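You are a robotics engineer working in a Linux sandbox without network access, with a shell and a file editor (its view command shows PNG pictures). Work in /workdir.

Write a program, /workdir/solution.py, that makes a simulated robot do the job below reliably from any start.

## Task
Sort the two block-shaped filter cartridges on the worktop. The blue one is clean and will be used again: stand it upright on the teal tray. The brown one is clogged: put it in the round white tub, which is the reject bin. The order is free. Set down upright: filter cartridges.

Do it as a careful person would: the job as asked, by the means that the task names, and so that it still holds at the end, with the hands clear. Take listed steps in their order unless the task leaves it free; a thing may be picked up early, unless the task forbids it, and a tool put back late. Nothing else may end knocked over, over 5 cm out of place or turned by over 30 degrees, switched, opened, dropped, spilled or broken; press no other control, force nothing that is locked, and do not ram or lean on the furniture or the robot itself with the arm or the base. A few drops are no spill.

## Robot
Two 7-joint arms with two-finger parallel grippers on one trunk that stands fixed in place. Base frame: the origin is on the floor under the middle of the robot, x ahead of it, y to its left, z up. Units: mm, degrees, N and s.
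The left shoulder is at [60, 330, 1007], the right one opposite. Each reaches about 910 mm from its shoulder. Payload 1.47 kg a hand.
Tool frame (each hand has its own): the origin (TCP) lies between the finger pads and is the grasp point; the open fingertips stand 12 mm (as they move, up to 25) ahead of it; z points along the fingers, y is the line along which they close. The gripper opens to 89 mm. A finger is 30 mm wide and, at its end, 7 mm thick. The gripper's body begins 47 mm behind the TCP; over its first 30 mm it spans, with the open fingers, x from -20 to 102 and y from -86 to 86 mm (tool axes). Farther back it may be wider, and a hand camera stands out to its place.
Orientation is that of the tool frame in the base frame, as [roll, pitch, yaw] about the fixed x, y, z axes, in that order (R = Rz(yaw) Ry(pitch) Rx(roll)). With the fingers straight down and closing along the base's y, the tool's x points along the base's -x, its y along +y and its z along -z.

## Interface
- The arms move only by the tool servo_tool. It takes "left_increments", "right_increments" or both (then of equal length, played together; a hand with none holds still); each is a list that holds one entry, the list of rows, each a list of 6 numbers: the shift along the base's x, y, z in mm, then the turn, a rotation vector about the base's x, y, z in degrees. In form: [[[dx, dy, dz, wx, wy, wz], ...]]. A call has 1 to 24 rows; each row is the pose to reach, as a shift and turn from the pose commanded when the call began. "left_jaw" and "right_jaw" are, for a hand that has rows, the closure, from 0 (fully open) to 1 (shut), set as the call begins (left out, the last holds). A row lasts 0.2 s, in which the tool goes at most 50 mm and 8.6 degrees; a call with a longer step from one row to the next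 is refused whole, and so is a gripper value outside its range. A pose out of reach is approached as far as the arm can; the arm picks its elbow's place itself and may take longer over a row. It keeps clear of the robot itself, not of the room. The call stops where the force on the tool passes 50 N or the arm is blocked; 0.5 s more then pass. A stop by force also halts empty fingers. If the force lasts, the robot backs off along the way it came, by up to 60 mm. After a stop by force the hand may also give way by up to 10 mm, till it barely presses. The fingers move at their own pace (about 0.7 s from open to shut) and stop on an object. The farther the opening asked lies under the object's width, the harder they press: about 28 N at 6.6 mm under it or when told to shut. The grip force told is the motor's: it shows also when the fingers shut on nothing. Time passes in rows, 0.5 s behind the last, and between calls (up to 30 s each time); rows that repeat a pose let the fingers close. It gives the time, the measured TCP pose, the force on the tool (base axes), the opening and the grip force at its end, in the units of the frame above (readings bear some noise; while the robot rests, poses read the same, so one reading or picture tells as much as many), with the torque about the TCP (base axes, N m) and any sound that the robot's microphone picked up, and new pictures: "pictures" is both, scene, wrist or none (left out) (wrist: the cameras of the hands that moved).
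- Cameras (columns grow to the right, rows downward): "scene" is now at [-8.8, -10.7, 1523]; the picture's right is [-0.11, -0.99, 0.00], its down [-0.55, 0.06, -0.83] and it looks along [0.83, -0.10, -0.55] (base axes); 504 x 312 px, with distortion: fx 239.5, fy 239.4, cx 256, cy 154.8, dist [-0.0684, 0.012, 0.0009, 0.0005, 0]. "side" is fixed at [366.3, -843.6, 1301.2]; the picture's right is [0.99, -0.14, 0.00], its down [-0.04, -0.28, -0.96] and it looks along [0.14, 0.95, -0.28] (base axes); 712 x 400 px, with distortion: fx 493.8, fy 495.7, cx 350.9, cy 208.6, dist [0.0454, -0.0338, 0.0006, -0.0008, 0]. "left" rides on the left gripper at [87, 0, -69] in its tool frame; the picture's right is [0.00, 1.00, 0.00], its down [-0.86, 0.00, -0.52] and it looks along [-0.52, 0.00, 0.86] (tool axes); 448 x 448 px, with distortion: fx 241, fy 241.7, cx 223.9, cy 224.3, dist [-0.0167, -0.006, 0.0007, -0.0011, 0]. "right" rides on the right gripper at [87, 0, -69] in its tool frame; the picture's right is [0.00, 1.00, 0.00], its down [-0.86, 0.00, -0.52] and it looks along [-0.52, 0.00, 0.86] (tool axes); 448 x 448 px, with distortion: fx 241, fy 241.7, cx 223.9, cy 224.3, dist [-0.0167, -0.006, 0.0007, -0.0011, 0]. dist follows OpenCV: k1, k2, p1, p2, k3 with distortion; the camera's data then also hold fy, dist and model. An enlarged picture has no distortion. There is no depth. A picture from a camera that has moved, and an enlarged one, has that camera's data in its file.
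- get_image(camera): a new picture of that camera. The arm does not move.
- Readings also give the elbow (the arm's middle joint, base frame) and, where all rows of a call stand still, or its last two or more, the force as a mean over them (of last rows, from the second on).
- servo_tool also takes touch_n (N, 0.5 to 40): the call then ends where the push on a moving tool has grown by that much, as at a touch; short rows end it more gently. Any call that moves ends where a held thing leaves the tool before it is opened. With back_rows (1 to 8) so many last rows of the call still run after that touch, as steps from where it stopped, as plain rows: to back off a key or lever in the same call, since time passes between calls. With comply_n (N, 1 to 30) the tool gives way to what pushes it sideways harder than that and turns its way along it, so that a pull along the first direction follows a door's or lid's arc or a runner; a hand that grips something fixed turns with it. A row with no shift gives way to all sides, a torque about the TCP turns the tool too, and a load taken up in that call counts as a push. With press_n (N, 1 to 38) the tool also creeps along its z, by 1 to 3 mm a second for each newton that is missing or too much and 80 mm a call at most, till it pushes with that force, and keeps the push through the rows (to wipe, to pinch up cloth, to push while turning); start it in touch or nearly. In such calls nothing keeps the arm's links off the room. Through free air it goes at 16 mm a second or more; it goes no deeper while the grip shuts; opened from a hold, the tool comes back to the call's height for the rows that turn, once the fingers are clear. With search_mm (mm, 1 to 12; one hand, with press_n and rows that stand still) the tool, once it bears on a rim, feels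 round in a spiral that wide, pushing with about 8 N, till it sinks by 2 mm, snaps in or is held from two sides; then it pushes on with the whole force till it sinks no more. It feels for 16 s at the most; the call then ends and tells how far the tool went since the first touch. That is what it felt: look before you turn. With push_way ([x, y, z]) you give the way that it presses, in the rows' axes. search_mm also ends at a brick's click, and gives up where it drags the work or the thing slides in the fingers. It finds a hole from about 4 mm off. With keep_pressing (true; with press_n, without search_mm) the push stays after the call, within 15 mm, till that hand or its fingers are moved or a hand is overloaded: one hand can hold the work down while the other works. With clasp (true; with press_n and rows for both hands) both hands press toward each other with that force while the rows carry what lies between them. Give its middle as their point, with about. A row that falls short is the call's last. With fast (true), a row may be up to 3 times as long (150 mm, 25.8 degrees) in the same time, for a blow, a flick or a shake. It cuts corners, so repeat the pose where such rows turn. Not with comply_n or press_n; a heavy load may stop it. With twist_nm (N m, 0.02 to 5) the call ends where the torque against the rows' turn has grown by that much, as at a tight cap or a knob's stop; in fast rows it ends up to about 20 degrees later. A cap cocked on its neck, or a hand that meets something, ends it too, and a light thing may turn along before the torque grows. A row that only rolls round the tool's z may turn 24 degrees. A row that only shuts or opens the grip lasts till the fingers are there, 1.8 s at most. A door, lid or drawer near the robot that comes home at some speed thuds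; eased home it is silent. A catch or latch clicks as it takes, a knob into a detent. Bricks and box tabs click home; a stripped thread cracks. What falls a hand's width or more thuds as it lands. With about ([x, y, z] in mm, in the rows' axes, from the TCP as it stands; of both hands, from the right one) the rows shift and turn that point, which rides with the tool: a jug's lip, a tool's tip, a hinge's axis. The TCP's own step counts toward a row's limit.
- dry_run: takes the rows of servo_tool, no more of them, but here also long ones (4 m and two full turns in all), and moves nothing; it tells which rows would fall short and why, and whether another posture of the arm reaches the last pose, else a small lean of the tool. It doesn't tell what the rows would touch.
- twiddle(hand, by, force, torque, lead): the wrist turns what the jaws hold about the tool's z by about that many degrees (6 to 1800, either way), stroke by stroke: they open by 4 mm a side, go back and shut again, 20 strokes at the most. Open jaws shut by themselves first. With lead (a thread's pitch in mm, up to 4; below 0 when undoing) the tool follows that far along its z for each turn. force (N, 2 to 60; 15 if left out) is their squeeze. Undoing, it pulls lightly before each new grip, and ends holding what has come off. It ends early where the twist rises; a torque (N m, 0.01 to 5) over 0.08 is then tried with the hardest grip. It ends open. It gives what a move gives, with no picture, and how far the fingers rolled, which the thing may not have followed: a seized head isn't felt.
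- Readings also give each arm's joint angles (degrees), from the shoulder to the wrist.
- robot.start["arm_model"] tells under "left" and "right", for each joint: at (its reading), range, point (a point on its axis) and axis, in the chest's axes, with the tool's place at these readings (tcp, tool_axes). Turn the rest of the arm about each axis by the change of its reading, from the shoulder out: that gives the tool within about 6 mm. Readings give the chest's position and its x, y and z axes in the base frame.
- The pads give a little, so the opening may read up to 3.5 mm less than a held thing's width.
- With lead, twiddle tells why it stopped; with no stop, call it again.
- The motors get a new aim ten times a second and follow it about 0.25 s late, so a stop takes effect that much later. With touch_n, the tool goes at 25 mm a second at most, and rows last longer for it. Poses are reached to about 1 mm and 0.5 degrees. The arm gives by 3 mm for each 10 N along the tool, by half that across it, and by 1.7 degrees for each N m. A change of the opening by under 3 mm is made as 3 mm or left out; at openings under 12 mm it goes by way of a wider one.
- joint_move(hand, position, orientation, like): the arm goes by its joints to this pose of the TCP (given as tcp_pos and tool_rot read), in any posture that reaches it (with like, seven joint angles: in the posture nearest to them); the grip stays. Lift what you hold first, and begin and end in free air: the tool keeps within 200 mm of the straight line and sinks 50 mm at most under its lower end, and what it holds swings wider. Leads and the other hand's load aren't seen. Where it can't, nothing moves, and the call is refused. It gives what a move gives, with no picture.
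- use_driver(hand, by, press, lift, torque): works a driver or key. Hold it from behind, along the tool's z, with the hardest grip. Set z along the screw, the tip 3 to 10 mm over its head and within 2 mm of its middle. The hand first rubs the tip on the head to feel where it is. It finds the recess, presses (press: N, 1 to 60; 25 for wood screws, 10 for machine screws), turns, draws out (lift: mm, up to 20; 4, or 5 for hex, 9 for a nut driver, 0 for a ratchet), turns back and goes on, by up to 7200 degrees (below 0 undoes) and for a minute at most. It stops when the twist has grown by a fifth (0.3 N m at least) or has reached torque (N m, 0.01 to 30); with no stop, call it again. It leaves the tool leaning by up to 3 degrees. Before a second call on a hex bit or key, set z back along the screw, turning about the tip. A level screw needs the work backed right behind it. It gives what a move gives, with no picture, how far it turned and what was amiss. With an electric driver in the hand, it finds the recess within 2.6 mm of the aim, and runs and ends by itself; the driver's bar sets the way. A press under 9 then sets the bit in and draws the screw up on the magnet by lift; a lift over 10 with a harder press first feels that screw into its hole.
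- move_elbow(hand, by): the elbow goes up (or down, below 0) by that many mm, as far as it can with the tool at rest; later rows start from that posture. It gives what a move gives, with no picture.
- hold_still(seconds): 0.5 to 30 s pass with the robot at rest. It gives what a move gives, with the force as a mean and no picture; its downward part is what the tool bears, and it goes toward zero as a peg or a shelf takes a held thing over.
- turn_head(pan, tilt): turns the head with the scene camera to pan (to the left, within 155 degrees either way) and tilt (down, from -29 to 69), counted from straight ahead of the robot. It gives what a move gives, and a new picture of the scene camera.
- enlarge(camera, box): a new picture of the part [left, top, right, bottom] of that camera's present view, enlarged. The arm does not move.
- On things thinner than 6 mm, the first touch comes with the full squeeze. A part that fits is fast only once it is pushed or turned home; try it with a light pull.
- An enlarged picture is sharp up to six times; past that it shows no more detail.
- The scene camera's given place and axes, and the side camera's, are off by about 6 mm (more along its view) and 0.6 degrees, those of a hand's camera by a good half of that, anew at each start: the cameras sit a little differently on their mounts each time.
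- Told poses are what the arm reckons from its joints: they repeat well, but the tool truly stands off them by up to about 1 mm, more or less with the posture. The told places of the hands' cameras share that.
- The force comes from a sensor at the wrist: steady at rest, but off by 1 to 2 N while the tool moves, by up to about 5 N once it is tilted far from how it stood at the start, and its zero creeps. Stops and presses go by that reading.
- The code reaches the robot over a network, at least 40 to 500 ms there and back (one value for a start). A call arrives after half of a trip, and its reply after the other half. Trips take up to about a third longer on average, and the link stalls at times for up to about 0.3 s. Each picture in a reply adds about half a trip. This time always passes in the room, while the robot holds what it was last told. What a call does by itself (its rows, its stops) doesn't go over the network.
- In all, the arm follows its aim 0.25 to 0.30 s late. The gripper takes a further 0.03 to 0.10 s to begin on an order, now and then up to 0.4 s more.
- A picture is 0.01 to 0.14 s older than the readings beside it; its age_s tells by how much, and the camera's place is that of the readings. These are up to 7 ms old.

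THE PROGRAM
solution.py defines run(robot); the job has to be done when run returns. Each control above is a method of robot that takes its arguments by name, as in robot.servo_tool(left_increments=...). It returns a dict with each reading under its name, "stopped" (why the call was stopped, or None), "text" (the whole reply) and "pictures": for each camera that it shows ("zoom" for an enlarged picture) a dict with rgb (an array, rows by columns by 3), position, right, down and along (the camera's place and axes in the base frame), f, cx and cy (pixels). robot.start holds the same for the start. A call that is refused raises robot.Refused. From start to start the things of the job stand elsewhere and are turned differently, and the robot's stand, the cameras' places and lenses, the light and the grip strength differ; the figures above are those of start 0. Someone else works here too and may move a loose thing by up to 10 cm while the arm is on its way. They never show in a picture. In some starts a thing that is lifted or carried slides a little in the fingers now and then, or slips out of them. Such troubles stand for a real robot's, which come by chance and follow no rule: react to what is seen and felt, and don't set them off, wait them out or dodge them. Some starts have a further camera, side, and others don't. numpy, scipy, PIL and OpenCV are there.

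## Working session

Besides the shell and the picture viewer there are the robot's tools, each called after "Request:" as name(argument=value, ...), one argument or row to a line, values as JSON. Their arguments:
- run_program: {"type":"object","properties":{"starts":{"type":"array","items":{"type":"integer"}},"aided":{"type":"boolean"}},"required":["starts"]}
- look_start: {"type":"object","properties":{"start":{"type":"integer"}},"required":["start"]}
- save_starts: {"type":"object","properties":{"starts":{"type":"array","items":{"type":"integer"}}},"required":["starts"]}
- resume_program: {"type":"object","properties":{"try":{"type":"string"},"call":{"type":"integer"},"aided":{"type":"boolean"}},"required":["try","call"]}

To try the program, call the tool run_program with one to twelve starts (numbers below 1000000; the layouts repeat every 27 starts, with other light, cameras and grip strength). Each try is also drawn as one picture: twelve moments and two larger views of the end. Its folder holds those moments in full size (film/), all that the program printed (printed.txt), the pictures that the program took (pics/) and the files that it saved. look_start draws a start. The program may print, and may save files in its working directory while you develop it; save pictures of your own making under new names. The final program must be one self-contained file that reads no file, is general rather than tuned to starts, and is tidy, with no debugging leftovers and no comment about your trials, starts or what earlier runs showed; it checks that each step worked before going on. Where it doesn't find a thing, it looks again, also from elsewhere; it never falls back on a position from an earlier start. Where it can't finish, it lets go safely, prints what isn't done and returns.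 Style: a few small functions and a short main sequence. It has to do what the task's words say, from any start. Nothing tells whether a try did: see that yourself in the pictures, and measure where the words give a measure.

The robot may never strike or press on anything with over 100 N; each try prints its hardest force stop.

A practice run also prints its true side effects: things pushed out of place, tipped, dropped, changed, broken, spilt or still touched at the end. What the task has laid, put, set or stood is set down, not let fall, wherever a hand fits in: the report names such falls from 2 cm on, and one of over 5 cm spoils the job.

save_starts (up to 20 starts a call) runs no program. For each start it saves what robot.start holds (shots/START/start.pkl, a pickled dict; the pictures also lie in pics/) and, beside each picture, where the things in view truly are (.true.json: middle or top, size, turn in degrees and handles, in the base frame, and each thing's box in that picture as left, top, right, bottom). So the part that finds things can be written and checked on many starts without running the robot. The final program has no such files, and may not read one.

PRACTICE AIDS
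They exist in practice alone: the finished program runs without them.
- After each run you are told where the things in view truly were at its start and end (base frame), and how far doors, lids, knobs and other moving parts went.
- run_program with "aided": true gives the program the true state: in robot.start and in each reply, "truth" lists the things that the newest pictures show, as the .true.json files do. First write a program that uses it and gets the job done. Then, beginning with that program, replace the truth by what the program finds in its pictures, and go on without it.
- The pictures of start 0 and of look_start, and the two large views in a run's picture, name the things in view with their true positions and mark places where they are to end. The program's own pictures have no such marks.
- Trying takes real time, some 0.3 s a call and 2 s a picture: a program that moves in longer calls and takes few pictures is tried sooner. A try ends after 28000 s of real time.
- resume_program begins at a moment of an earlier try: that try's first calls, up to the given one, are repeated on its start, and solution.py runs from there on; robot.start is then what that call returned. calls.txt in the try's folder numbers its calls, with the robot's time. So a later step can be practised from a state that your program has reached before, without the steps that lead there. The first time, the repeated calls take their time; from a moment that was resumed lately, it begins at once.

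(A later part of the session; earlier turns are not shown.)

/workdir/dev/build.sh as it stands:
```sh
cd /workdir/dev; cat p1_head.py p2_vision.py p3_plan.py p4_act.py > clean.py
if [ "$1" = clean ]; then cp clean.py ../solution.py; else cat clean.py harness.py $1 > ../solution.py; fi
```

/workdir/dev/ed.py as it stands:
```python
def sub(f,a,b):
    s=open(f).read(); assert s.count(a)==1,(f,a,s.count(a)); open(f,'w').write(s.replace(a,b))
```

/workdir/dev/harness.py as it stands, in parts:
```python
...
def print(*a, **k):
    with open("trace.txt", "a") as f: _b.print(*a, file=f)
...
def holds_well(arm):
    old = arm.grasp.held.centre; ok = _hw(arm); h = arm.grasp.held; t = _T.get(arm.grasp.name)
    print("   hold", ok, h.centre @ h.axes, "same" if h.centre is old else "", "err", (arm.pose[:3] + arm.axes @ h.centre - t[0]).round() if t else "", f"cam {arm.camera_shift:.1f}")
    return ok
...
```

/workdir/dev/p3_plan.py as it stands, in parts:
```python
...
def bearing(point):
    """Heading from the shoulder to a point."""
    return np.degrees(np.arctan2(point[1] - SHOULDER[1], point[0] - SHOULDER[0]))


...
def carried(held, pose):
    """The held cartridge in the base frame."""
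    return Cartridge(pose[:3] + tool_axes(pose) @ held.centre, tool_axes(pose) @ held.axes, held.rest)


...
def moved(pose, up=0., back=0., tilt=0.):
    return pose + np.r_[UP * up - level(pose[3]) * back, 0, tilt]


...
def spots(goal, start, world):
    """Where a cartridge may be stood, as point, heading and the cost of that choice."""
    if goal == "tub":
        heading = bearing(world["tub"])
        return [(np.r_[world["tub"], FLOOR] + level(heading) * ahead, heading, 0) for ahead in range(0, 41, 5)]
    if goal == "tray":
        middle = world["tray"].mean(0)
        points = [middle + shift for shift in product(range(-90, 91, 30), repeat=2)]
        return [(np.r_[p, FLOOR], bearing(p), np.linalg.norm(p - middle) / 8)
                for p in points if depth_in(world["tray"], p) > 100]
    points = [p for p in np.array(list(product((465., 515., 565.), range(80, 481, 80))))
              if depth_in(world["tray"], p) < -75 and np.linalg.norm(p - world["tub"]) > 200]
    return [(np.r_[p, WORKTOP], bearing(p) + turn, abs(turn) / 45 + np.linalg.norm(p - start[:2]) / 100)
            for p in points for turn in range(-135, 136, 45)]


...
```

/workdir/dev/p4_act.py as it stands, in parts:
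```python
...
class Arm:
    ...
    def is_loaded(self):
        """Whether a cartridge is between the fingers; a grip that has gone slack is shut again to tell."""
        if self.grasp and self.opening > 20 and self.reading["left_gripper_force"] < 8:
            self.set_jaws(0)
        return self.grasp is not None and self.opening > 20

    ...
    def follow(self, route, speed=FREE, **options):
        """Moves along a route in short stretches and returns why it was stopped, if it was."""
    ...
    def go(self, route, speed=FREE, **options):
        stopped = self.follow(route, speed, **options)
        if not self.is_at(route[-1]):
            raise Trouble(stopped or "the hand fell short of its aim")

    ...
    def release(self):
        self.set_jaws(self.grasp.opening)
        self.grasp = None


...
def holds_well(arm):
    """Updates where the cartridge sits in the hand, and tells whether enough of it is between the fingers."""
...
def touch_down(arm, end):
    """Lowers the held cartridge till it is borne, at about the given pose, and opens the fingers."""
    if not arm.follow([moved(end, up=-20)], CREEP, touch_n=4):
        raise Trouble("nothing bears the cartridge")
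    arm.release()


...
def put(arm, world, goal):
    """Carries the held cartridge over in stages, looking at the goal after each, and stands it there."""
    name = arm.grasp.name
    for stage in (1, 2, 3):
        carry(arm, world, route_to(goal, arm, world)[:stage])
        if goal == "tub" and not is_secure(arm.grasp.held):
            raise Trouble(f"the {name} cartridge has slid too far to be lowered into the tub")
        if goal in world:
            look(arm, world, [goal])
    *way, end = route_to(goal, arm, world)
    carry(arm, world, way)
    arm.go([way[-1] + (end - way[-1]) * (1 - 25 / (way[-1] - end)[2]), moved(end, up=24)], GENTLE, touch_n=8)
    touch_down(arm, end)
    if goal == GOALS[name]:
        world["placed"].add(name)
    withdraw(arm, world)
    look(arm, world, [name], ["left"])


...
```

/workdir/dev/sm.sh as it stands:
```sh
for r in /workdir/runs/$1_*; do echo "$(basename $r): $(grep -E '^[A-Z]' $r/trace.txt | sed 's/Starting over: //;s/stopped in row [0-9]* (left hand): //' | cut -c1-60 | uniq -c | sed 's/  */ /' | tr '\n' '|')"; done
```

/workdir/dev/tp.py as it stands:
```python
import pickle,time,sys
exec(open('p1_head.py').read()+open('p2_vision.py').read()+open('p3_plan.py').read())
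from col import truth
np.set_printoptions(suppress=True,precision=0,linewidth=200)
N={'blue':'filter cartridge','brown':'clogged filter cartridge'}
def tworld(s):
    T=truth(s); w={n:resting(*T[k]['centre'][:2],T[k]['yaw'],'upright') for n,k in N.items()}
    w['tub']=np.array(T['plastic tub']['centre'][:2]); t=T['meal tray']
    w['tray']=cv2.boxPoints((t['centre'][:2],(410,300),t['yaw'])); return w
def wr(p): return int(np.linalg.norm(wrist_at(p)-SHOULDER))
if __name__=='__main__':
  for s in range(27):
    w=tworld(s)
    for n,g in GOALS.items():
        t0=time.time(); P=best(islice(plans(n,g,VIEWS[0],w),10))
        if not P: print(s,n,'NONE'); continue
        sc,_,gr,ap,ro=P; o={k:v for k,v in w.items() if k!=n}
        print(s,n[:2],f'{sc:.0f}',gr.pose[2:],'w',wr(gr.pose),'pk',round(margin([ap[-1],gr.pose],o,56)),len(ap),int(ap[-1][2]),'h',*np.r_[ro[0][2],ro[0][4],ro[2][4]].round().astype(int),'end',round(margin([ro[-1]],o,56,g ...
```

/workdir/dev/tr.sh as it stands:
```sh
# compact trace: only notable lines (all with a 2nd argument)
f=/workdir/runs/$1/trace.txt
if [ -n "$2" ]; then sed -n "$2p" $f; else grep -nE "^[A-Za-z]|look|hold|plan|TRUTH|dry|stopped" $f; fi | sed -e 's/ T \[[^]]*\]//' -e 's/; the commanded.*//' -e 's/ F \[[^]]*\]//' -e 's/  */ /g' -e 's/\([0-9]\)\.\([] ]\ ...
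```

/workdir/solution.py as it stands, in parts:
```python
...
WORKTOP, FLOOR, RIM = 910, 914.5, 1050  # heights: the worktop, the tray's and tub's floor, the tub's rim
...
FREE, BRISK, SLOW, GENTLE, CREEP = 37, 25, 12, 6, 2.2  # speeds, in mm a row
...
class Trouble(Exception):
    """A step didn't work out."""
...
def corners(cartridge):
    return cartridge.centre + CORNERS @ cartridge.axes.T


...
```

View /tmp/a.png

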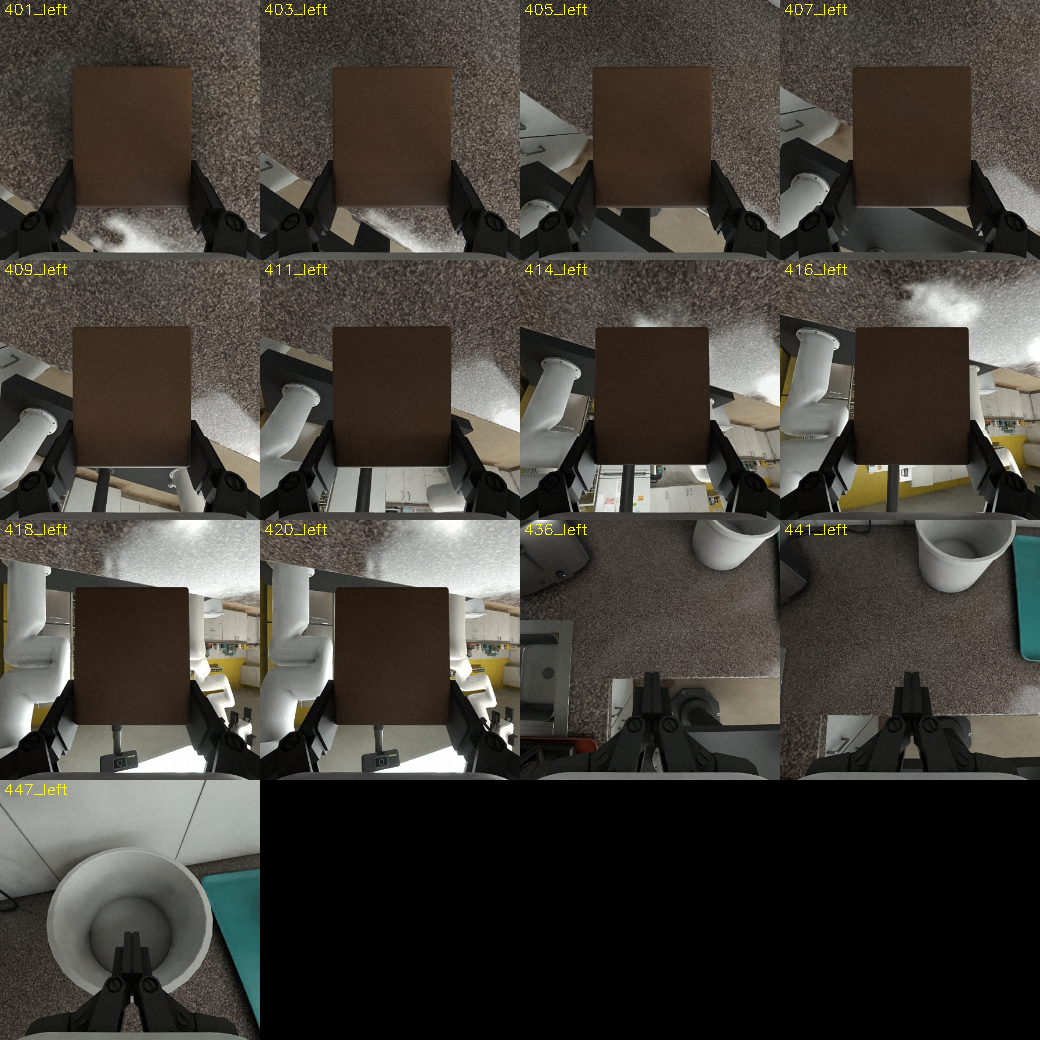

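```bash
cd /workdir/dev; export OMP_NUM_THREADS=1; cat > /tmp/e.py <<'E'
from ed import sub
sub('p4_act.py','''    if not arm.follow([moved(end, up=-20)], CREEP, touch_n=4):
        raise Trouble("nothing bears the cartridge")
    arm.release()
''','''    for depth in (18, 26):
        if arm.is_loaded() and arm.follow([moved(end, up=-depth)], CREEP, touch_n=4):
            arm.release()
            return
    raise Trouble("nothing bears the cartridge")


def descend(arm, end):
    """Brings the held cartridge down from over its spot, and stands it there unless something is in the way."""
    plumb = end + (arm.pose - end) * 25 / (arm.pose - end)[2]
    stopped = arm.follow([plumb, moved(end, up=24)], GENTLE, touch_n=8)
    if stopped:
        holds_well(arm)
        if corners(carried(arm.grasp.held, arm.pose))[:, 2].min() > FLOOR + 15:
            raise Trouble(stopped)
        end = arm.pose
    touch_down(arm, end)
''')
sub('p4_act.py','''    arm.go([way[-1] + (end - way[-1]) * (1 - 25 / (way[-1] - end)[2]), moved(end, up=24)], GENTLE, touch_n=8)
    touch_down(arm, end)
''','''    descend(arm, end)
''')
sub('p3_plan.py','''    return [(np.r_[p, WORKTOP], bearing(p) + turn, abs(turn) / 45 + np.linalg.norm(p - start[:2]) / 100)
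            for p in points for turn in range(-135, 136, 45)]
''','''    costs = [np.linalg.norm(p - start[:2]) / 100 + (565 - p[0]) / 12 for p in points]  # not near the front edge
    return [(np.r_[p, WORKTOP], bearing(p) + turn, cost + abs(turn) / 45)
            for p, cost in zip(points, costs) for turn in range(-135, 136, 45)]
''')
# harness: print holds only when they change
sub('harness.py','''    print("   hold", ok,''','''    if not ok or np.abs(h.centre - old).max() > 4: print("   hold", ok,''')
E
PYTHONPATH=. python /tmp/e.py; sh build.sh; cat stress.py; python -c "
import ast;ast.parse(open('../solution.py').read())"
```

```text
# ---- stress: let one cartridge fall on purpose, once, from high up
_follow = Arm.follow
_state = {"done": False, "rng": None}
def _f(self, route, speed=FREE, **o):
    if _state["rng"] is None: _state["rng"] = np.random.default_rng(int(self.robot.start["pictures"]["scene"]["rgb"].sum()))
    rng = _state["rng"]
    if self.grasp and self.grasp.name == "brown" and not _state["done"] and len(route) and route[-1][2] > 1090 and rng.random() < .45:
        P = interpolate([self.pose, *route], 10); P = P[P[:, 2] > 1080]
        p = P[rng.integers(len(P))]; _follow(self, [p], speed); _state["done"] = True
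        self.robot.servo_tool(left_increments=[[[0.] * 6] * 3], left_jaw=.5)
        self.reading = self.robot.servo_tool(left_increments=[[[0.] * 6] * 6], left_jaw=1)
        print("DROPPED at", p.round()); raise Trouble("test drop")
    return _follow(self, route, speed, **o)
Arm.follow = _f
```

Request:
run_program(
  starts=[200,201,202,203,204,205,206,207,208,209,210,211],
  aided=true,
)

```text
start 200: the program ran to its end; ended at 267 s after 159 calls; force stops 0; side effects: none; picture: runs/022_start200/film.png
truly, at the start (base frame, mm): filter cartridge middle [471.0, 302.0, 960.0], turned -57.0 degrees; meal tray middle [614.0, -219.0, 920.0], turned 8.0 degrees; clogged filter cartridge middle [407.0, 106.0, 960.0], turned -62.0 degrees; plastic tub middle [696.0, 365.0, 980.0], turned 98.0 degrees
truly, at the end (base frame, mm): filter cartridge middle [613.0, -219.0, 965.0], turned -45.0 degrees; meal tray middle [614.0, -219.0, 920.0], turned 8.0 degrees; clogged filter cartridge middle [705.0, 362.0, 964.0], turned 3.0 degrees; plastic tub middle [696.0, 365.0, 980.0], turned 98.0 degrees; two-handled beaker middle [651.0, 566.0, 1416.0], turned -45.0 degrees; coffee maker lid middle [92.0, 668.0, 1152.0], turned to -0.0 degrees (shut 0.0, open 88.0); mug middle [290.0, 808.0, 1399.0], turned 68.0 degrees; toaster browning dial middle [666.0, 628.0, 948.0], turned to 100.0 degrees (shut 0.0, open 250.0)
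truly, parts that move: coffee maker lid turns from 0 (shut) to 88 (open) degrees: -0 at the start, -0 to -0 on the way, -0 at the end; coffee maker power switch turns from 0 (shut) to 50 (open) degrees: -0 at the start, -0 to -0 on the way, -0 at the end; toaster browning dial turns from 0 (shut) to 250 (open) degrees: 100 at the start, 100 to 100 on the way, 100 at the end; toaster cancel button slides from 0 (shut) to 2 (open) mm: -0 at the start, -0 to -0 on the way, -0 at the end; crockery cupboard cutlery drawer slides from 0 (shut) to 440 (open) mm: 0 at the start, 0 to 0 on the way, 0 at the end; toaster lever slides from 0 (shut) to 76 (open) mm: -0 at the start, -0 to -0 on the way, -0 at the end

start 201: the program ran to its end; ended at 161 s after 108 calls; force stops 0; side effects: none; picture: runs/022_start201/film.png
truly, at the start (base frame, mm): filter cartridge middle [462.0, 348.0, 960.0], turned -18.0 degrees; meal tray middle [524.0, -259.0, 920.0], turned -174.0 degrees; clogged filter cartridge middle [400.0, 90.0, 960.0], turned -24.0 degrees; plastic tub middle [659.0, 215.0, 980.0], turned 20.0 degrees
truly, at the end (base frame, mm): filter cartridge middle [477.0, -231.0, 965.0], turned -54.0 degrees; meal tray middle [524.0, -259.0, 920.0], turned -174.0 degrees; clogged filter cartridge middle [670.0, 211.0, 964.0], turned -11.0 degrees; plastic tub middle [659.0, 215.0, 980.0], turned 21.0 degrees; coffee maker lid middle [92.0, 668.0, 1152.0], turned to -0.0 degrees (shut 0.0, open 88.0)
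truly, parts that move: coffee maker lid turns from 0 (shut) to 88 (open) degrees: -0 at the start, -0 to -0 on the way, -0 at the end; coffee maker power switch turns from 0 (shut) to 50 (open) degrees: -0 at the start, -0 to -0 on the way, -0 at the end; toaster browning dial turns from 0 (shut) to 250 (open) degrees: 100 at the start, 100 to 100 on the way, 100 at the end; crockery cupboard cutlery drawer slides from 0 (shut) to 440 (open) mm: 0 at the start, 0 to 0 on the way, 0 at the end; toaster cancel button slides from 0 (shut) to 2 (open) mm: -0 at the start, -0 to -0 on the way, -0 at the end

start 202: the program ran to its end; ended at 182 s after 130 calls; force stops 0; side effects: none; picture: runs/022_start202/film.png
truly, at the start (base frame, mm): filter cartridge middle [499.0, 482.0, 960.0], turned -128.0 degrees; meal tray middle [602.0, -187.0, 920.0], turned -6.0 degrees; clogged filter cartridge middle [512.0, 231.0, 960.0], turned 157.0 degrees; plastic tub middle [780.0, 279.0, 980.0], turned -90.0 degrees
truly, at the end (base frame, mm): filter cartridge middle [602.0, -185.0, 965.0], turned 137.0 degrees; meal tray middle [602.0, -187.0, 920.0], turned -6.0 degrees; clogged filter cartridge middle [800.0, 277.0, 964.0], turned 176.0 degrees; plastic tub middle [780.0, 279.0, 980.0], turned -90.0 degrees; coffee maker lid middle [142.0, 718.0, 1152.0], turned to -0.0 degrees (shut 0.0, open 88.0); coffee maker power switch middle [177.0, 604.0, 926.0], turned to -0.0 degrees (shut 0.0, open 50.0)
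truly, parts that move: coffee maker lid turns from 0 (shut) to 88 (open) degrees: -0 at the start, -0 to -0 on the way, -0 at the end; coffee maker power switch turns from 0 (shut) to 50 (open) degrees: -0 at the start, -0 to -0 on the way, -0 at the end; crockery cupboard cutlery drawer slides from 0 (shut) to 440 (open) mm: 0 at the start, 0 to 0 on the way, 0 at the end; toaster browning dial turns from 0 (shut) to 250 (open) degrees: 100 at the start, 100 to 100 on the way, 100 at the end; toaster cancel button slides from 0 (shut) to 2 (open) mm: -0 at the start, -0 to -0 on the way, -0 at the end; toaster lever slides from 0 (shut) to 76 (open) mm: -0 at the start, -0 to -0 on the way, -0 at the end

start 203: the program ran to its end; ended at 323 s after 211 calls; force stops 0; side effects: none; picture: runs/022_start203/film.png
truly, at the start (base frame, mm): filter cartridge middle [443.0, 487.0, 960.0], turned -74.0 degrees; meal tray middle [620.0, -137.0, 920.0], turned -11.0 degrees; clogged filter cartridge middle [406.0, 257.0, 960.0], turned -151.0 degrees; plastic tub middle [652.0, 388.0, 980.0], turned 1.0 degrees
truly, at the end (base frame, mm): filter cartridge middle [622.0, -137.0, 965.0], turned 140.0 degrees; meal tray middle [620.0, -137.0, 920.0], turned -11.0 degrees; clogged filter cartridge middle [656.0, 388.0, 964.0], turned -174.0 degrees; plastic tub middle [652.0, 388.0, 980.0], turned 1.0 degrees; two-handled beaker middle [651.0, 616.0, 1416.0], turned -45.0 degrees
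truly, parts that move: toaster browning dial turns from 0 (shut) to 250 (open) degrees: 100 at the start, 100 to 100 on the way, 100 at the end; coffee maker power switch turns from 0 (shut) to 50 (open) degrees: -0 at the start, -0 to -0 on the way, -0 at the end; toaster cancel button slides from 0 (shut) to 2 (open) mm: -0 at the start, -0 to -0 on the way, -0 at the end; coffee maker lid turns from 0 (shut) to 88 (open) degrees: -0 at the start, -0 to -0 on the way, -0 at the end; toaster lever slides from 0 (shut) to 76 (open) mm: -0 at the start, -0 to -0 on the way, -0 at the end; crockery cupboard cutlery drawer slides from 0 (shut) to 440 (open) mm: 0 at the start, 0 to 0 on the way, 0 at the end

start 204: the program ran to its end; ended at 177 s after 124 calls; force stops 0; side effects: none; picture: runs/022_start204/film.png
truly, at the start (base frame, mm): filter cartridge middle [474.0, 399.0, 960.0], turned -52.0 degrees; meal tray middle [651.0, -165.0, 920.0], turned 58.0 degrees; clogged filter cartridge middle [467.0, 135.0, 960.0], turned 20.0 degrees; plastic tub middle [713.0, 327.0, 980.0], turned 10.0 degrees; coffee maker lid middle [92.0, 668.0, 1152.0], turned to -0.0 degrees (shut 0.0, open 88.0)
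truly, at the end (base frame, mm): filter cartridge middle [654.0, -168.0, 965.0], turned 140.0 degrees; meal tray middle [651.0, -165.0, 920.0], turned 58.0 degrees; clogged filter cartridge middle [736.0, 326.0, 964.0], turned 0.0 degrees; plastic tub middle [713.0, 327.0, 980.0], turned 10.0 degrees; two-handled beaker middle [651.0, 566.0, 1416.0], turned -45.0 degrees; coffee maker lid middle [92.0, 668.0, 1152.0], turned to -0.0 degrees (shut 0.0, open 88.0); coffee maker power switch middle [127.0, 554.0, 926.0], turned to -0.0 degrees (shut 0.0, open 50.0)
truly, parts that move: coffee maker lid turns from 0 (shut) to 88 (open) degrees: -0 at the start, -0 to -0 on the way, -0 at the end; coffee maker power switch turns from 0 (shut) to 50 (open) degrees: -0 at the start, -0 to -0 on the way, -0 at the end; toaster browning dial turns from 0 (shut) to 250 (open) degrees: 100 at the start, 100 to 100 on the way, 100 at the end; toaster cancel button slides from 0 (shut) to 2 (open) mm: -0 at the start, -0 to -0 on the way, -0 at the end; toaster lever slides from 0 (shut) to 76 (open) mm: -0 at the start, -0 to -0 on the way, -0 at the end; crockery cupboard cutlery drawer slides from 0 (shut) to 440 (open) mm: 0 at the start, 0 to 0 on the way, 0 at the end

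start 205: the program ran to its end; ended at 166 s after 100 calls; force stops 0; side effects: none; picture: runs/022_start205/film.png
truly, at the start (base frame, mm): filter cartridge middle [459.0, 183.0, 960.0], turned 112.0 degrees; meal tray middle [672.0, -151.0, 920.0], turned 171.0 degrees; clogged filter cartridge middle [648.0, 209.0, 960.0], turned -119.0 degrees; plastic tub middle [828.0, 217.0, 980.0], turned 100.0 degrees
truly, at the end (base frame, mm): filter cartridge middle [644.0, -121.0, 965.0], turned 143.0 degrees; meal tray middle [672.0, -151.0, 920.0], turned 171.0 degrees; clogged filter cartridge middle [848.0, 213.0, 964.0], turned 172.0 degrees; plastic tub middle [828.0, 217.0, 980.0], turned 100.0 degrees; coffee maker lid middle [92.0, 668.0, 1152.0], turned to -0.0 degrees (shut 0.0, open 88.0); coffee maker power switch middle [127.0, 554.0, 926.0], turned to -0.0 degrees (shut 0.0, open 50.0); toaster browning dial middle [666.0, 628.0, 948.0], turned to 100.0 degrees (shut 0.0, open 250.0)
truly, parts that move: coffee maker lid turns from 0 (shut) to 88 (open) degrees: -0 at the start, -0 to -0 on the way, -0 at the end; coffee maker power switch turns from 0 (shut) to 50 (open) degrees: -0 at the start, -0 to -0 on the way, -0 at the end; toaster browning dial turns from 0 (shut) to 250 (open) degrees: 100 at the start, 100 to 100 on the way, 100 at the end; crockery cupboard cutlery drawer slides from 0 (shut) to 440 (open) mm: 0 at the start, 0 to 0 on the way, 0 at the end; toaster cancel button slides from 0 (shut) to 2 (open) mm: -0 at the start, -0 to -0 on the way, -0 at the end

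start 206: the program ran to its end; ended at 257 s after 176 calls; force stops 0; side effects: none; picture: runs/022_start206/film.png
truly, at the start (base frame, mm): filter cartridge middle [467.0, 321.0, 960.0], turned 119.0 degrees; meal tray middle [726.0, -66.0, 920.0], turned 19.0 degrees; clogged filter cartridge middle [547.0, 258.0, 960.0], turned -76.0 degrees; plastic tub middle [707.0, 397.0, 980.0], turned -88.0 degrees
truly, at the end (base frame, mm): filter cartridge middle [667.0, -37.0, 965.0], turned 149.0 degrees; meal tray middle [726.0, -66.0, 920.0], turned 19.0 degrees; clogged filter cartridge middle [729.0, 397.0, 964.0], turned -174.0 degrees; plastic tub middle [707.0, 397.0, 980.0], turned -88.0 degrees; coffee maker lid middle [142.0, 718.0, 1152.0], turned to -0.0 degrees (shut 0.0, open 88.0); coffee maker power switch middle [177.0, 604.0, 926.0], turned to -0.0 degrees (shut 0.0, open 50.0)
truly, parts that move: coffee maker lid turns from 0 (shut) to 88 (open) degrees: -0 at the start, -0 to -0 on the way, -0 at the end; coffee maker power switch turns from 0 (shut) to 50 (open) degrees: -0 at the start, -0 to -0 on the way, -0 at the end; crockery cupboard cutlery drawer slides from 0 (shut) to 440 (open) mm: 0 at the start, 0 to 0 on the way, 0 at the end; toaster browning dial turns from 0 (shut) to 250 (open) degrees: 100 at the start, 100 to 100 on the way, 100 at the end; toaster cancel button slides from 0 (shut) to 2 (open) mm: -0 at the start, -0 to -0 on the way, -0 at the end

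start 207: the program ran to its end; ended at 140 s after 106 calls; force stops 0; side effects: none; picture: runs/022_start207/film.png
truly, at the start (base frame, mm): filter cartridge middle [405.0, 450.0, 960.0], turned 42.0 degrees; meal tray middle [522.0, -224.0, 922.0], turned 83.0 degrees; clogged filter cartridge middle [443.0, 87.0, 960.0], turned 141.0 degrees; plastic tub middle [699.0, 187.0, 980.0], turned -164.0 degrees
truly, at the end (base frame, mm): filter cartridge middle [494.0, -147.0, 966.0], turned -48.0 degrees; meal tray middle [522.0, -224.0, 922.0], turned 83.0 degrees; clogged filter cartridge middle [718.0, 180.0, 964.0], turned 167.0 degrees; plastic tub middle [699.0, 187.0, 980.0], turned -164.0 degrees; coffee maker lid middle [92.0, 668.0, 1152.0], turned to -0.0 degrees (shut 0.0, open 88.0); mug middle [290.0, 808.0, 1399.0], turned 68.0 degrees; coffee maker power switch middle [127.0, 554.0, 926.0], turned to -0.0 degrees (shut 0.0, open 50.0); toaster browning dial middle [666.0, 628.0, 948.0], turned to 100.0 degrees (shut 0.0, open 250.0)
truly, parts that move: coffee maker lid turns from 0 (shut) to 88 (open) degrees: -0 at the start, -0 to -0 on the way, -0 at the end; coffee maker power switch turns from 0 (shut) to 50 (open) degrees: -0 at the start, -0 to -0 on the way, -0 at the end; toaster browning dial turns from 0 (shut) to 250 (open) degrees: 100 at the start, 100 to 100 on the way, 100 at the end; crockery cupboard cutlery drawer slides from 0 (shut) to 440 (open) mm: 0 at the start, 0 to 0 on the way, 0 at the end; toaster cancel button slides from 0 (shut) to 2 (open) mm: -0 at the start, -0 to -0 on the way, -0 at the end; toaster lever slides from 0 (shut) to 76 (open) mm: -0 at the start, -0 to -0 on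 the way, -0 at the end

start 208: the program ran to its end; ended at 150 s after 110 calls; force stops 0; side effects: none; picture: runs/022_start208/film.png
truly, at the start (base frame, mm): filter cartridge middle [473.0, 405.0, 960.0], turned -109.0 degrees; meal tray middle [691.0, -236.0, 920.0], turned 10.0 degrees; clogged filter cartridge middle [521.0, 83.0, 960.0], turned -161.0 degrees; plastic tub middle [766.0, 178.0, 980.0], turned -170.0 degrees
truly, at the end (base frame, mm): filter cartridge middle [662.0, -207.0, 965.0], turned 138.0 degrees; meal tray middle [691.0, -236.0, 920.0], turned 10.0 degrees; clogged filter cartridge middle [788.0, 171.0, 964.0], turned 168.0 degrees; plastic tub middle [766.0, 178.0, 980.0], turned -170.0 degrees; coffee maker lid middle [142.0, 668.0, 1152.0], turned to -0.0 degrees (shut 0.0, open 88.0); coffee maker power switch middle [177.0, 554.0, 926.0], turned to -0.0 degrees (shut 0.0, open 50.0); coffee carafe middle [162.0, 634.0, 1003.0], turned 0.0 degrees
truly, parts that move: coffee maker lid turns from 0 (shut) to 88 (open) degrees: -0 at the start, -0 to -0 on the way, -0 at the end; coffee maker power switch turns from 0 (shut) to 50 (open) degrees: -0 at the start, -0 to -0 on the way, -0 at the end; crockery cupboard cutlery drawer slides from 0 (shut) to 440 (open) mm: 0 at the start, 0 to 0 on the way, 0 at the end; toaster browning dial turns from 0 (shut) to 250 (open) degrees: 100 at the start, 100 to 100 on the way, 100 at the end; toaster cancel button slides from 0 (shut) to 2 (open) mm: -0 at the start, -0 to -0 on the way, -0 at the end

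start 209: the program ran to its end; ended at 177 s after 110 calls; force stops 0; side effects: none; picture: runs/022_start209/film.png
truly, at the start (base frame, mm): filter cartridge middle [503.0, 302.0, 960.0], turned -84.0 degrees; meal tray middle [601.0, -150.0, 922.0], turned -143.0 degrees; clogged filter cartridge middle [482.0, 176.0, 960.0], turned -53.0 degrees; plastic tub middle [715.0, 277.0, 980.0], turned -5.0 degrees
truly, at the end (base frame, mm): filter cartridge middle [632.0, -168.0, 967.0], turned -41.0 degrees; meal tray middle [601.0, -150.0, 922.0], turned -143.0 degrees; clogged filter cartridge middle [735.0, 275.0, 964.0], turned -5.0 degrees; plastic tub middle [715.0, 277.0, 980.0], turned -5.0 degrees; coffee maker power switch middle [177.0, 604.0, 926.0], turned to -0.0 degrees (shut 0.0, open 50.0)
truly, parts that move: coffee maker power switch turns from 0 (shut) to 50 (open) degrees: -0 at the start, -0 to -0 on the way, -0 at the end; crockery cupboard cutlery drawer slides from 0 (shut) to 440 (open) mm: 0 at the start, 0 to 0 on the way, 0 at the end; toaster browning dial turns from 0 (shut) to 250 (open) degrees: 100 at the start, 100 to 100 on the way, 100 at the end

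start 210: the program ran to its end; ended at 175 s after 121 calls; force stops 0; side effects: none; picture: runs/022_start210/film.png
truly, at the start (base frame, mm): filter cartridge middle [573.0, 448.0, 960.0], turned -63.0 degrees; meal tray middle [649.0, -247.0, 922.0], turned -96.0 degrees; clogged filter cartridge middle [460.0, 71.0, 960.0], turned 104.0 degrees; plastic tub middle [796.0, 166.0, 980.0], turned 9.0 degrees
truly, at the end (base frame, mm): filter cartridge middle [648.0, -258.0, 967.0], turned -45.0 degrees; meal tray middle [649.0, -247.0, 922.0], turned -96.0 degrees; clogged filter cartridge middle [820.0, 157.0, 964.0], turned 167.0 degrees; plastic tub middle [796.0, 166.0, 980.0], turned 9.0 degrees; coffee maker lid middle [92.0, 668.0, 1152.0], turned to -0.0 degrees (shut 0.0, open 88.0); coffee maker power switch middle [127.0, 554.0, 926.0], turned to -0.0 degrees (shut 0.0, open 50.0); toaster browning dial middle [666.0, 628.0, 948.0], turned to 100.0 degrees (shut 0.0, open 250.0)
truly, parts that move: coffee maker lid turns from 0 (shut) to 88 (open) degrees: -0 at the start, -0 to -0 on the way, -0 at the end; coffee maker power switch turns from 0 (shut) to 50 (open) degrees: -0 at the start, -0 to -0 on the way, -0 at the end; toaster browning dial turns from 0 (shut) to 250 (open) degrees: 100 at the start, 100 to 100 on the way, 100 at the end; toaster cancel button slides from 0 (shut) to 2 (open) mm: -0 at the start, -0 to -0 on the way, -0 at the end; toaster lever slides from 0 (shut) to 76 (open) mm: -0 at the start, -0 to -0 on the way, -0 at the end; crockery cupboard cutlery drawer slides from 0 (shut) to 440 (open) mm: 0 at the start, 0 to 0 on the way, 0 at the end

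start 211: the program ran to its end; ended at 136 s after 104 calls; force stops 0; side effects: none; picture: runs/022_start211/film.png
truly, at the start (base frame, mm): filter cartridge middle [493.0, 3.0, 960.0], turned 160.0 degrees; meal tray middle [744.0, -185.0, 920.0], turned 89.0 degrees; clogged filter cartridge middle [569.0, 112.0, 960.0], turned 1.0 degrees; plastic tub middle [836.0, 184.0, 980.0], turned 82.0 degrees
truly, at the end (base frame, mm): filter cartridge middle [716.0, -127.0, 965.0], turned 145.0 degrees; meal tray middle [744.0, -185.0, 920.0], turned 89.0 degrees; clogged filter cartridge middle [860.0, 181.0, 964.0], turned -11.0 degrees; plastic tub middle [836.0, 184.0, 980.0], turned 82.0 degrees; coffee maker power switch middle [127.0, 554.0, 926.0], turned to -0.0 degrees (shut 0.0, open 50.0); toaster browning dial middle [666.0, 628.0, 948.0], turned to 100.0 degrees (shut 0.0, open 250.0)
truly, parts that move: coffee maker power switch turns from 0 (shut) to 50 (open) degrees: -0 at the start, -0 to -0 on the way, -0 at the end; toaster browning dial turns from 0 (shut) to 250 (open) degrees: 100 at the start, 100 to 100 on the way, 100 at the end; crockery cupboard cutlery drawer slides from 0 (shut) to 440 (open) mm: 0 at the start, 0 to 0 on the way, 0 at the end
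```

```bash
cd /workdir/dev; sh sm.sh 022; sh tr.sh 022_start203 | grep -v "look" | head -50; sh tr.sh 022_start200 | grep -v "look" | head -30
```

```text
022_start200:  1 the blue cartridge slid in the fingers and was set down for | 1 the brown cartridge slid in the fingers and was set down for|
022_start201: 
022_start202:  1 the brown cartridge slid in the fingers and was set down for|
022_start203:  3 the brown cartridge slid in the fingers and was set down for|
022_start204: 
022_start205: 
022_start206:  2 the brown cartridge slid in the fingers and was set down for|
022_start207: 
022_start208: 
022_start209: 
022_start210: 
022_start211: 
14: plan blue->tray 74 [447 481 987 105 25] 2 [ 448 476 1036 105 25] [ 593 -126 1036 -41 25] 3.6s
23: plan blue->tray 79 [446 482 987 105 25] 2 [ 448 476 1036 105 25] [ 593 -126 1036 -41 25] 1.5s
32: hold True [ 6.4 0 -33.9] err [1 1 0] cam -1.6
46: 90.0 servo [ 618 -131 1008] J [ 18 36 32 74 -25 50 13] E [ 250 241 1218] o 33.9 21.0 stopped in row 13 (left hand): the force on the tool changed by as much as was asked
56: plan brown->tub 54 [ 411 260 987 -150 15] 2 [ 456 369 1030 6 15] [ 615 384 1176 6 55] 2.2s
67: plan brown->tub 62 [ 410 258 987 -151 15] 2 [ 440 367 1030 6 15] [ 599 383 1176 6 55] 2.2s
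73: hold False [ 3.5 -0 -64.6] err [ 1 0 -2] cam -0.5
74: 138.9 servo [ 414 259 1022] J [ 17 -13 -10 120 7 85 -145] E [ 48 343 1304] o 33.9 20.6 stopped in row 3 (left hand): the force on the tool changed by as much as was asked
76:Starting over: the brown cartridge slid in the fingers and was set down for a new grip.
86: plan brown->tub 54 [ 415 258 987 -150 15] 2 [ 456 367 1030 5 15] [ 615 382 1176 5 55] 2.4s
95: plan brown->tub 62 [ 414 259 987 -151 15] 2 [ 440 367 1030 6 15] [ 599 383 1176 6 55] 2.2s
101: hold False [ 5.3 -0 -57.5] err [ 1 -0 -1] cam -1.0
102: 187.2 servo [ 416 260 1017] J [ 18 -13 -12 121 6 84 -145] E [ 50 344 1304] o 33.9 21.2 stopped in row 5 (left hand): the force on the tool changed by as much as was asked
104:Starting over: the brown cartridge slid in the fingers and was set down for a new grip.
114: plan brown->tub 54 [ 417 258 987 -152 15] 2 [ 456 369 1030 6 15] [ 615 384 1176 6 55] 2.4s
124: plan brown->tub 62 [ 416 260 987 -151 15] 2 [ 440 367 1030 6 15] [ 599 383 1176 6 55] 2.2s
130: hold False [ -1.8 -0 -60.6] err [ 0 -0 -2] cam -0.8
131: 235.6 servo [ 419 261 1020] J [ 19 -12 -13 119 6 85 -145] E [ 54 344 1304] o 33.9 20.7 stopped in row 4 (left hand): the force on the tool changed by as much as was asked
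133:Starting over: the brown cartridge slid in the fingers and was set down for a new grip.
144: plan brown->tub 54 [415 257 987 28 15] 2 [ 456 367 1030 5 15] [ 615 382 1176 5 55] 2.4s
149: plan brown->tub 58 [416 258 987 28 15] 2 [ 456 367 1030 5 15] [ 615 382 1176 5 55] 2.5s
161: hold True [ 3.6 -0 -32.5] err [1 1 1] cam -2.4
165: hold True [ 1.5 -0 -36.3] err [1 1 3] cam -2.4
171: 311.0 servo [ 657 390 1003] J [ 0 13 -7 99 2 53 -1] E [ 178 335 1280] o 33.9 20.9 stopped in row 14 (left hand): the force on the tool changed by as much as was asked
173: TRUTH brown ([656.0, 388.0, 964.0], -174.0, 0)
14: plan blue->tray 75 [466 306 987 -56 30] 2 [ 462 311 1036 -56 30] [ 612 -201 1036 -44 30] 3.4s
20: plan blue->tray 78 [465 309 987 -57 30] 2 [ 461 314 1036 -57 30] [ 612 -201 1036 -44 30] 1.0s
29: hold False [ 0.9 0 -74.1] err [-0 -0 3] cam -1.3
30: 60.5 servo [ 486 228 1037] J [ 13 -22 -8 136 26 49 -63] E [ 0 351 1298] o 34.0 23.1 stopped in row 3 (left hand): the force on the tool changed by as much as was asked
32: TRUTH blue ([486.0, 230.0, 960.0], -55.0, 0)
33:Starting over: the blue cartridge slid in the fingers and was set down for a new grip.
39: plan blue->tray 76 [481 233 987 -55 30] 2 [ 478 238 1036 -55 30] [ 612 -201 1036 -44 30] 3.5s
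44: plan blue->tray 80 [481 237 987 -56 30] 2 [ 477 242 1036 -56 30] [ 612 -201 1036 -44 30] 1.0s
61: 123.1 servo [ 607 -213 992] J [41 41 6 66 -6 43 3] E [ 231 174 1194] o 34.0 22.5 stopped in row 15 (left hand): the force on the tool changed by as much as was asked
72: plan brown->tub 49 [404 120 987 -63 15] 2 [ 497 352 1030 3 15] [ 657 360 1176 3 55] 2.6s
79: plan brown->tub 54 [404 109 987 -61 15] 2 [ 497 352 1030 3 15] [ 657 360 1176 3 55] 2.5s
87: hold False [ 3.2 0 -68.2] err [ 0 1 -4] cam -0.7
88: 177.9 servo [ 450 232 1025] J [ 14 -26 -2 137 4 55 -19] E [ -18 351 1293] o 34.0 23.0 stopped in row 4 (left hand): the force on the tool changed by as much as was asked
90:Starting over: the brown cartridge slid in the fingers and was set down for a new grip.
95: plan brown->tub 50 [449 227 987 -30 15] 2 [ 497 352 1030 3 15] [ 657 360 1176 3 55] 2.1s
100: plan brown->tub 53 [449 231 987 -29 15] 2 [ 497 352 1030 3 15] [ 657 360 1176 3 55] 2.0s
114: hold True [ -2.2 0 -32.1] err [-1 1 0] cam -0.9
120: hold True [ -1.7 0 -37 ] err [-1 -0 0] cam -0.9
122: 252.4 servo [ 703 362 1001] J [ 0 22 -4 88 2 56 -1] E [ 217 333 1260] o 34.0 22.3 stopped in row 12 (left hand): the force on the tool changed by as much as was asked
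```

```bash
cd /workdir/dev; export OMP_NUM_THREADS=1; sh build.sh clean; (timeout 560 python cov.py 108 2>&1 | tail -8); wc -l ../solution.py; awk 'length>120' ../solution.py; python -m pyflakes ../solution.py 2>&1 | head; grep -n "print\|open(" ../solution.py
```

```text
blue Counter({'wt': 17, 'at': 17, 't': 14, 'awt': 5, 'aawt': 1})
brown Counter({'wt': 35, 'awt': 10, 'dwt': 6, 'dawt': 3})

874 ../solution.py
python3.13: No module named pyflakes
248:def in_the_open(world):
661:    missing = in_the_open(world)
868:            print(f"Starting over: {trouble}.")
874:        print(f"Not done: the {name} cartridge wasn't seen standing upright at its place, the {GOALS[name]}.")
```

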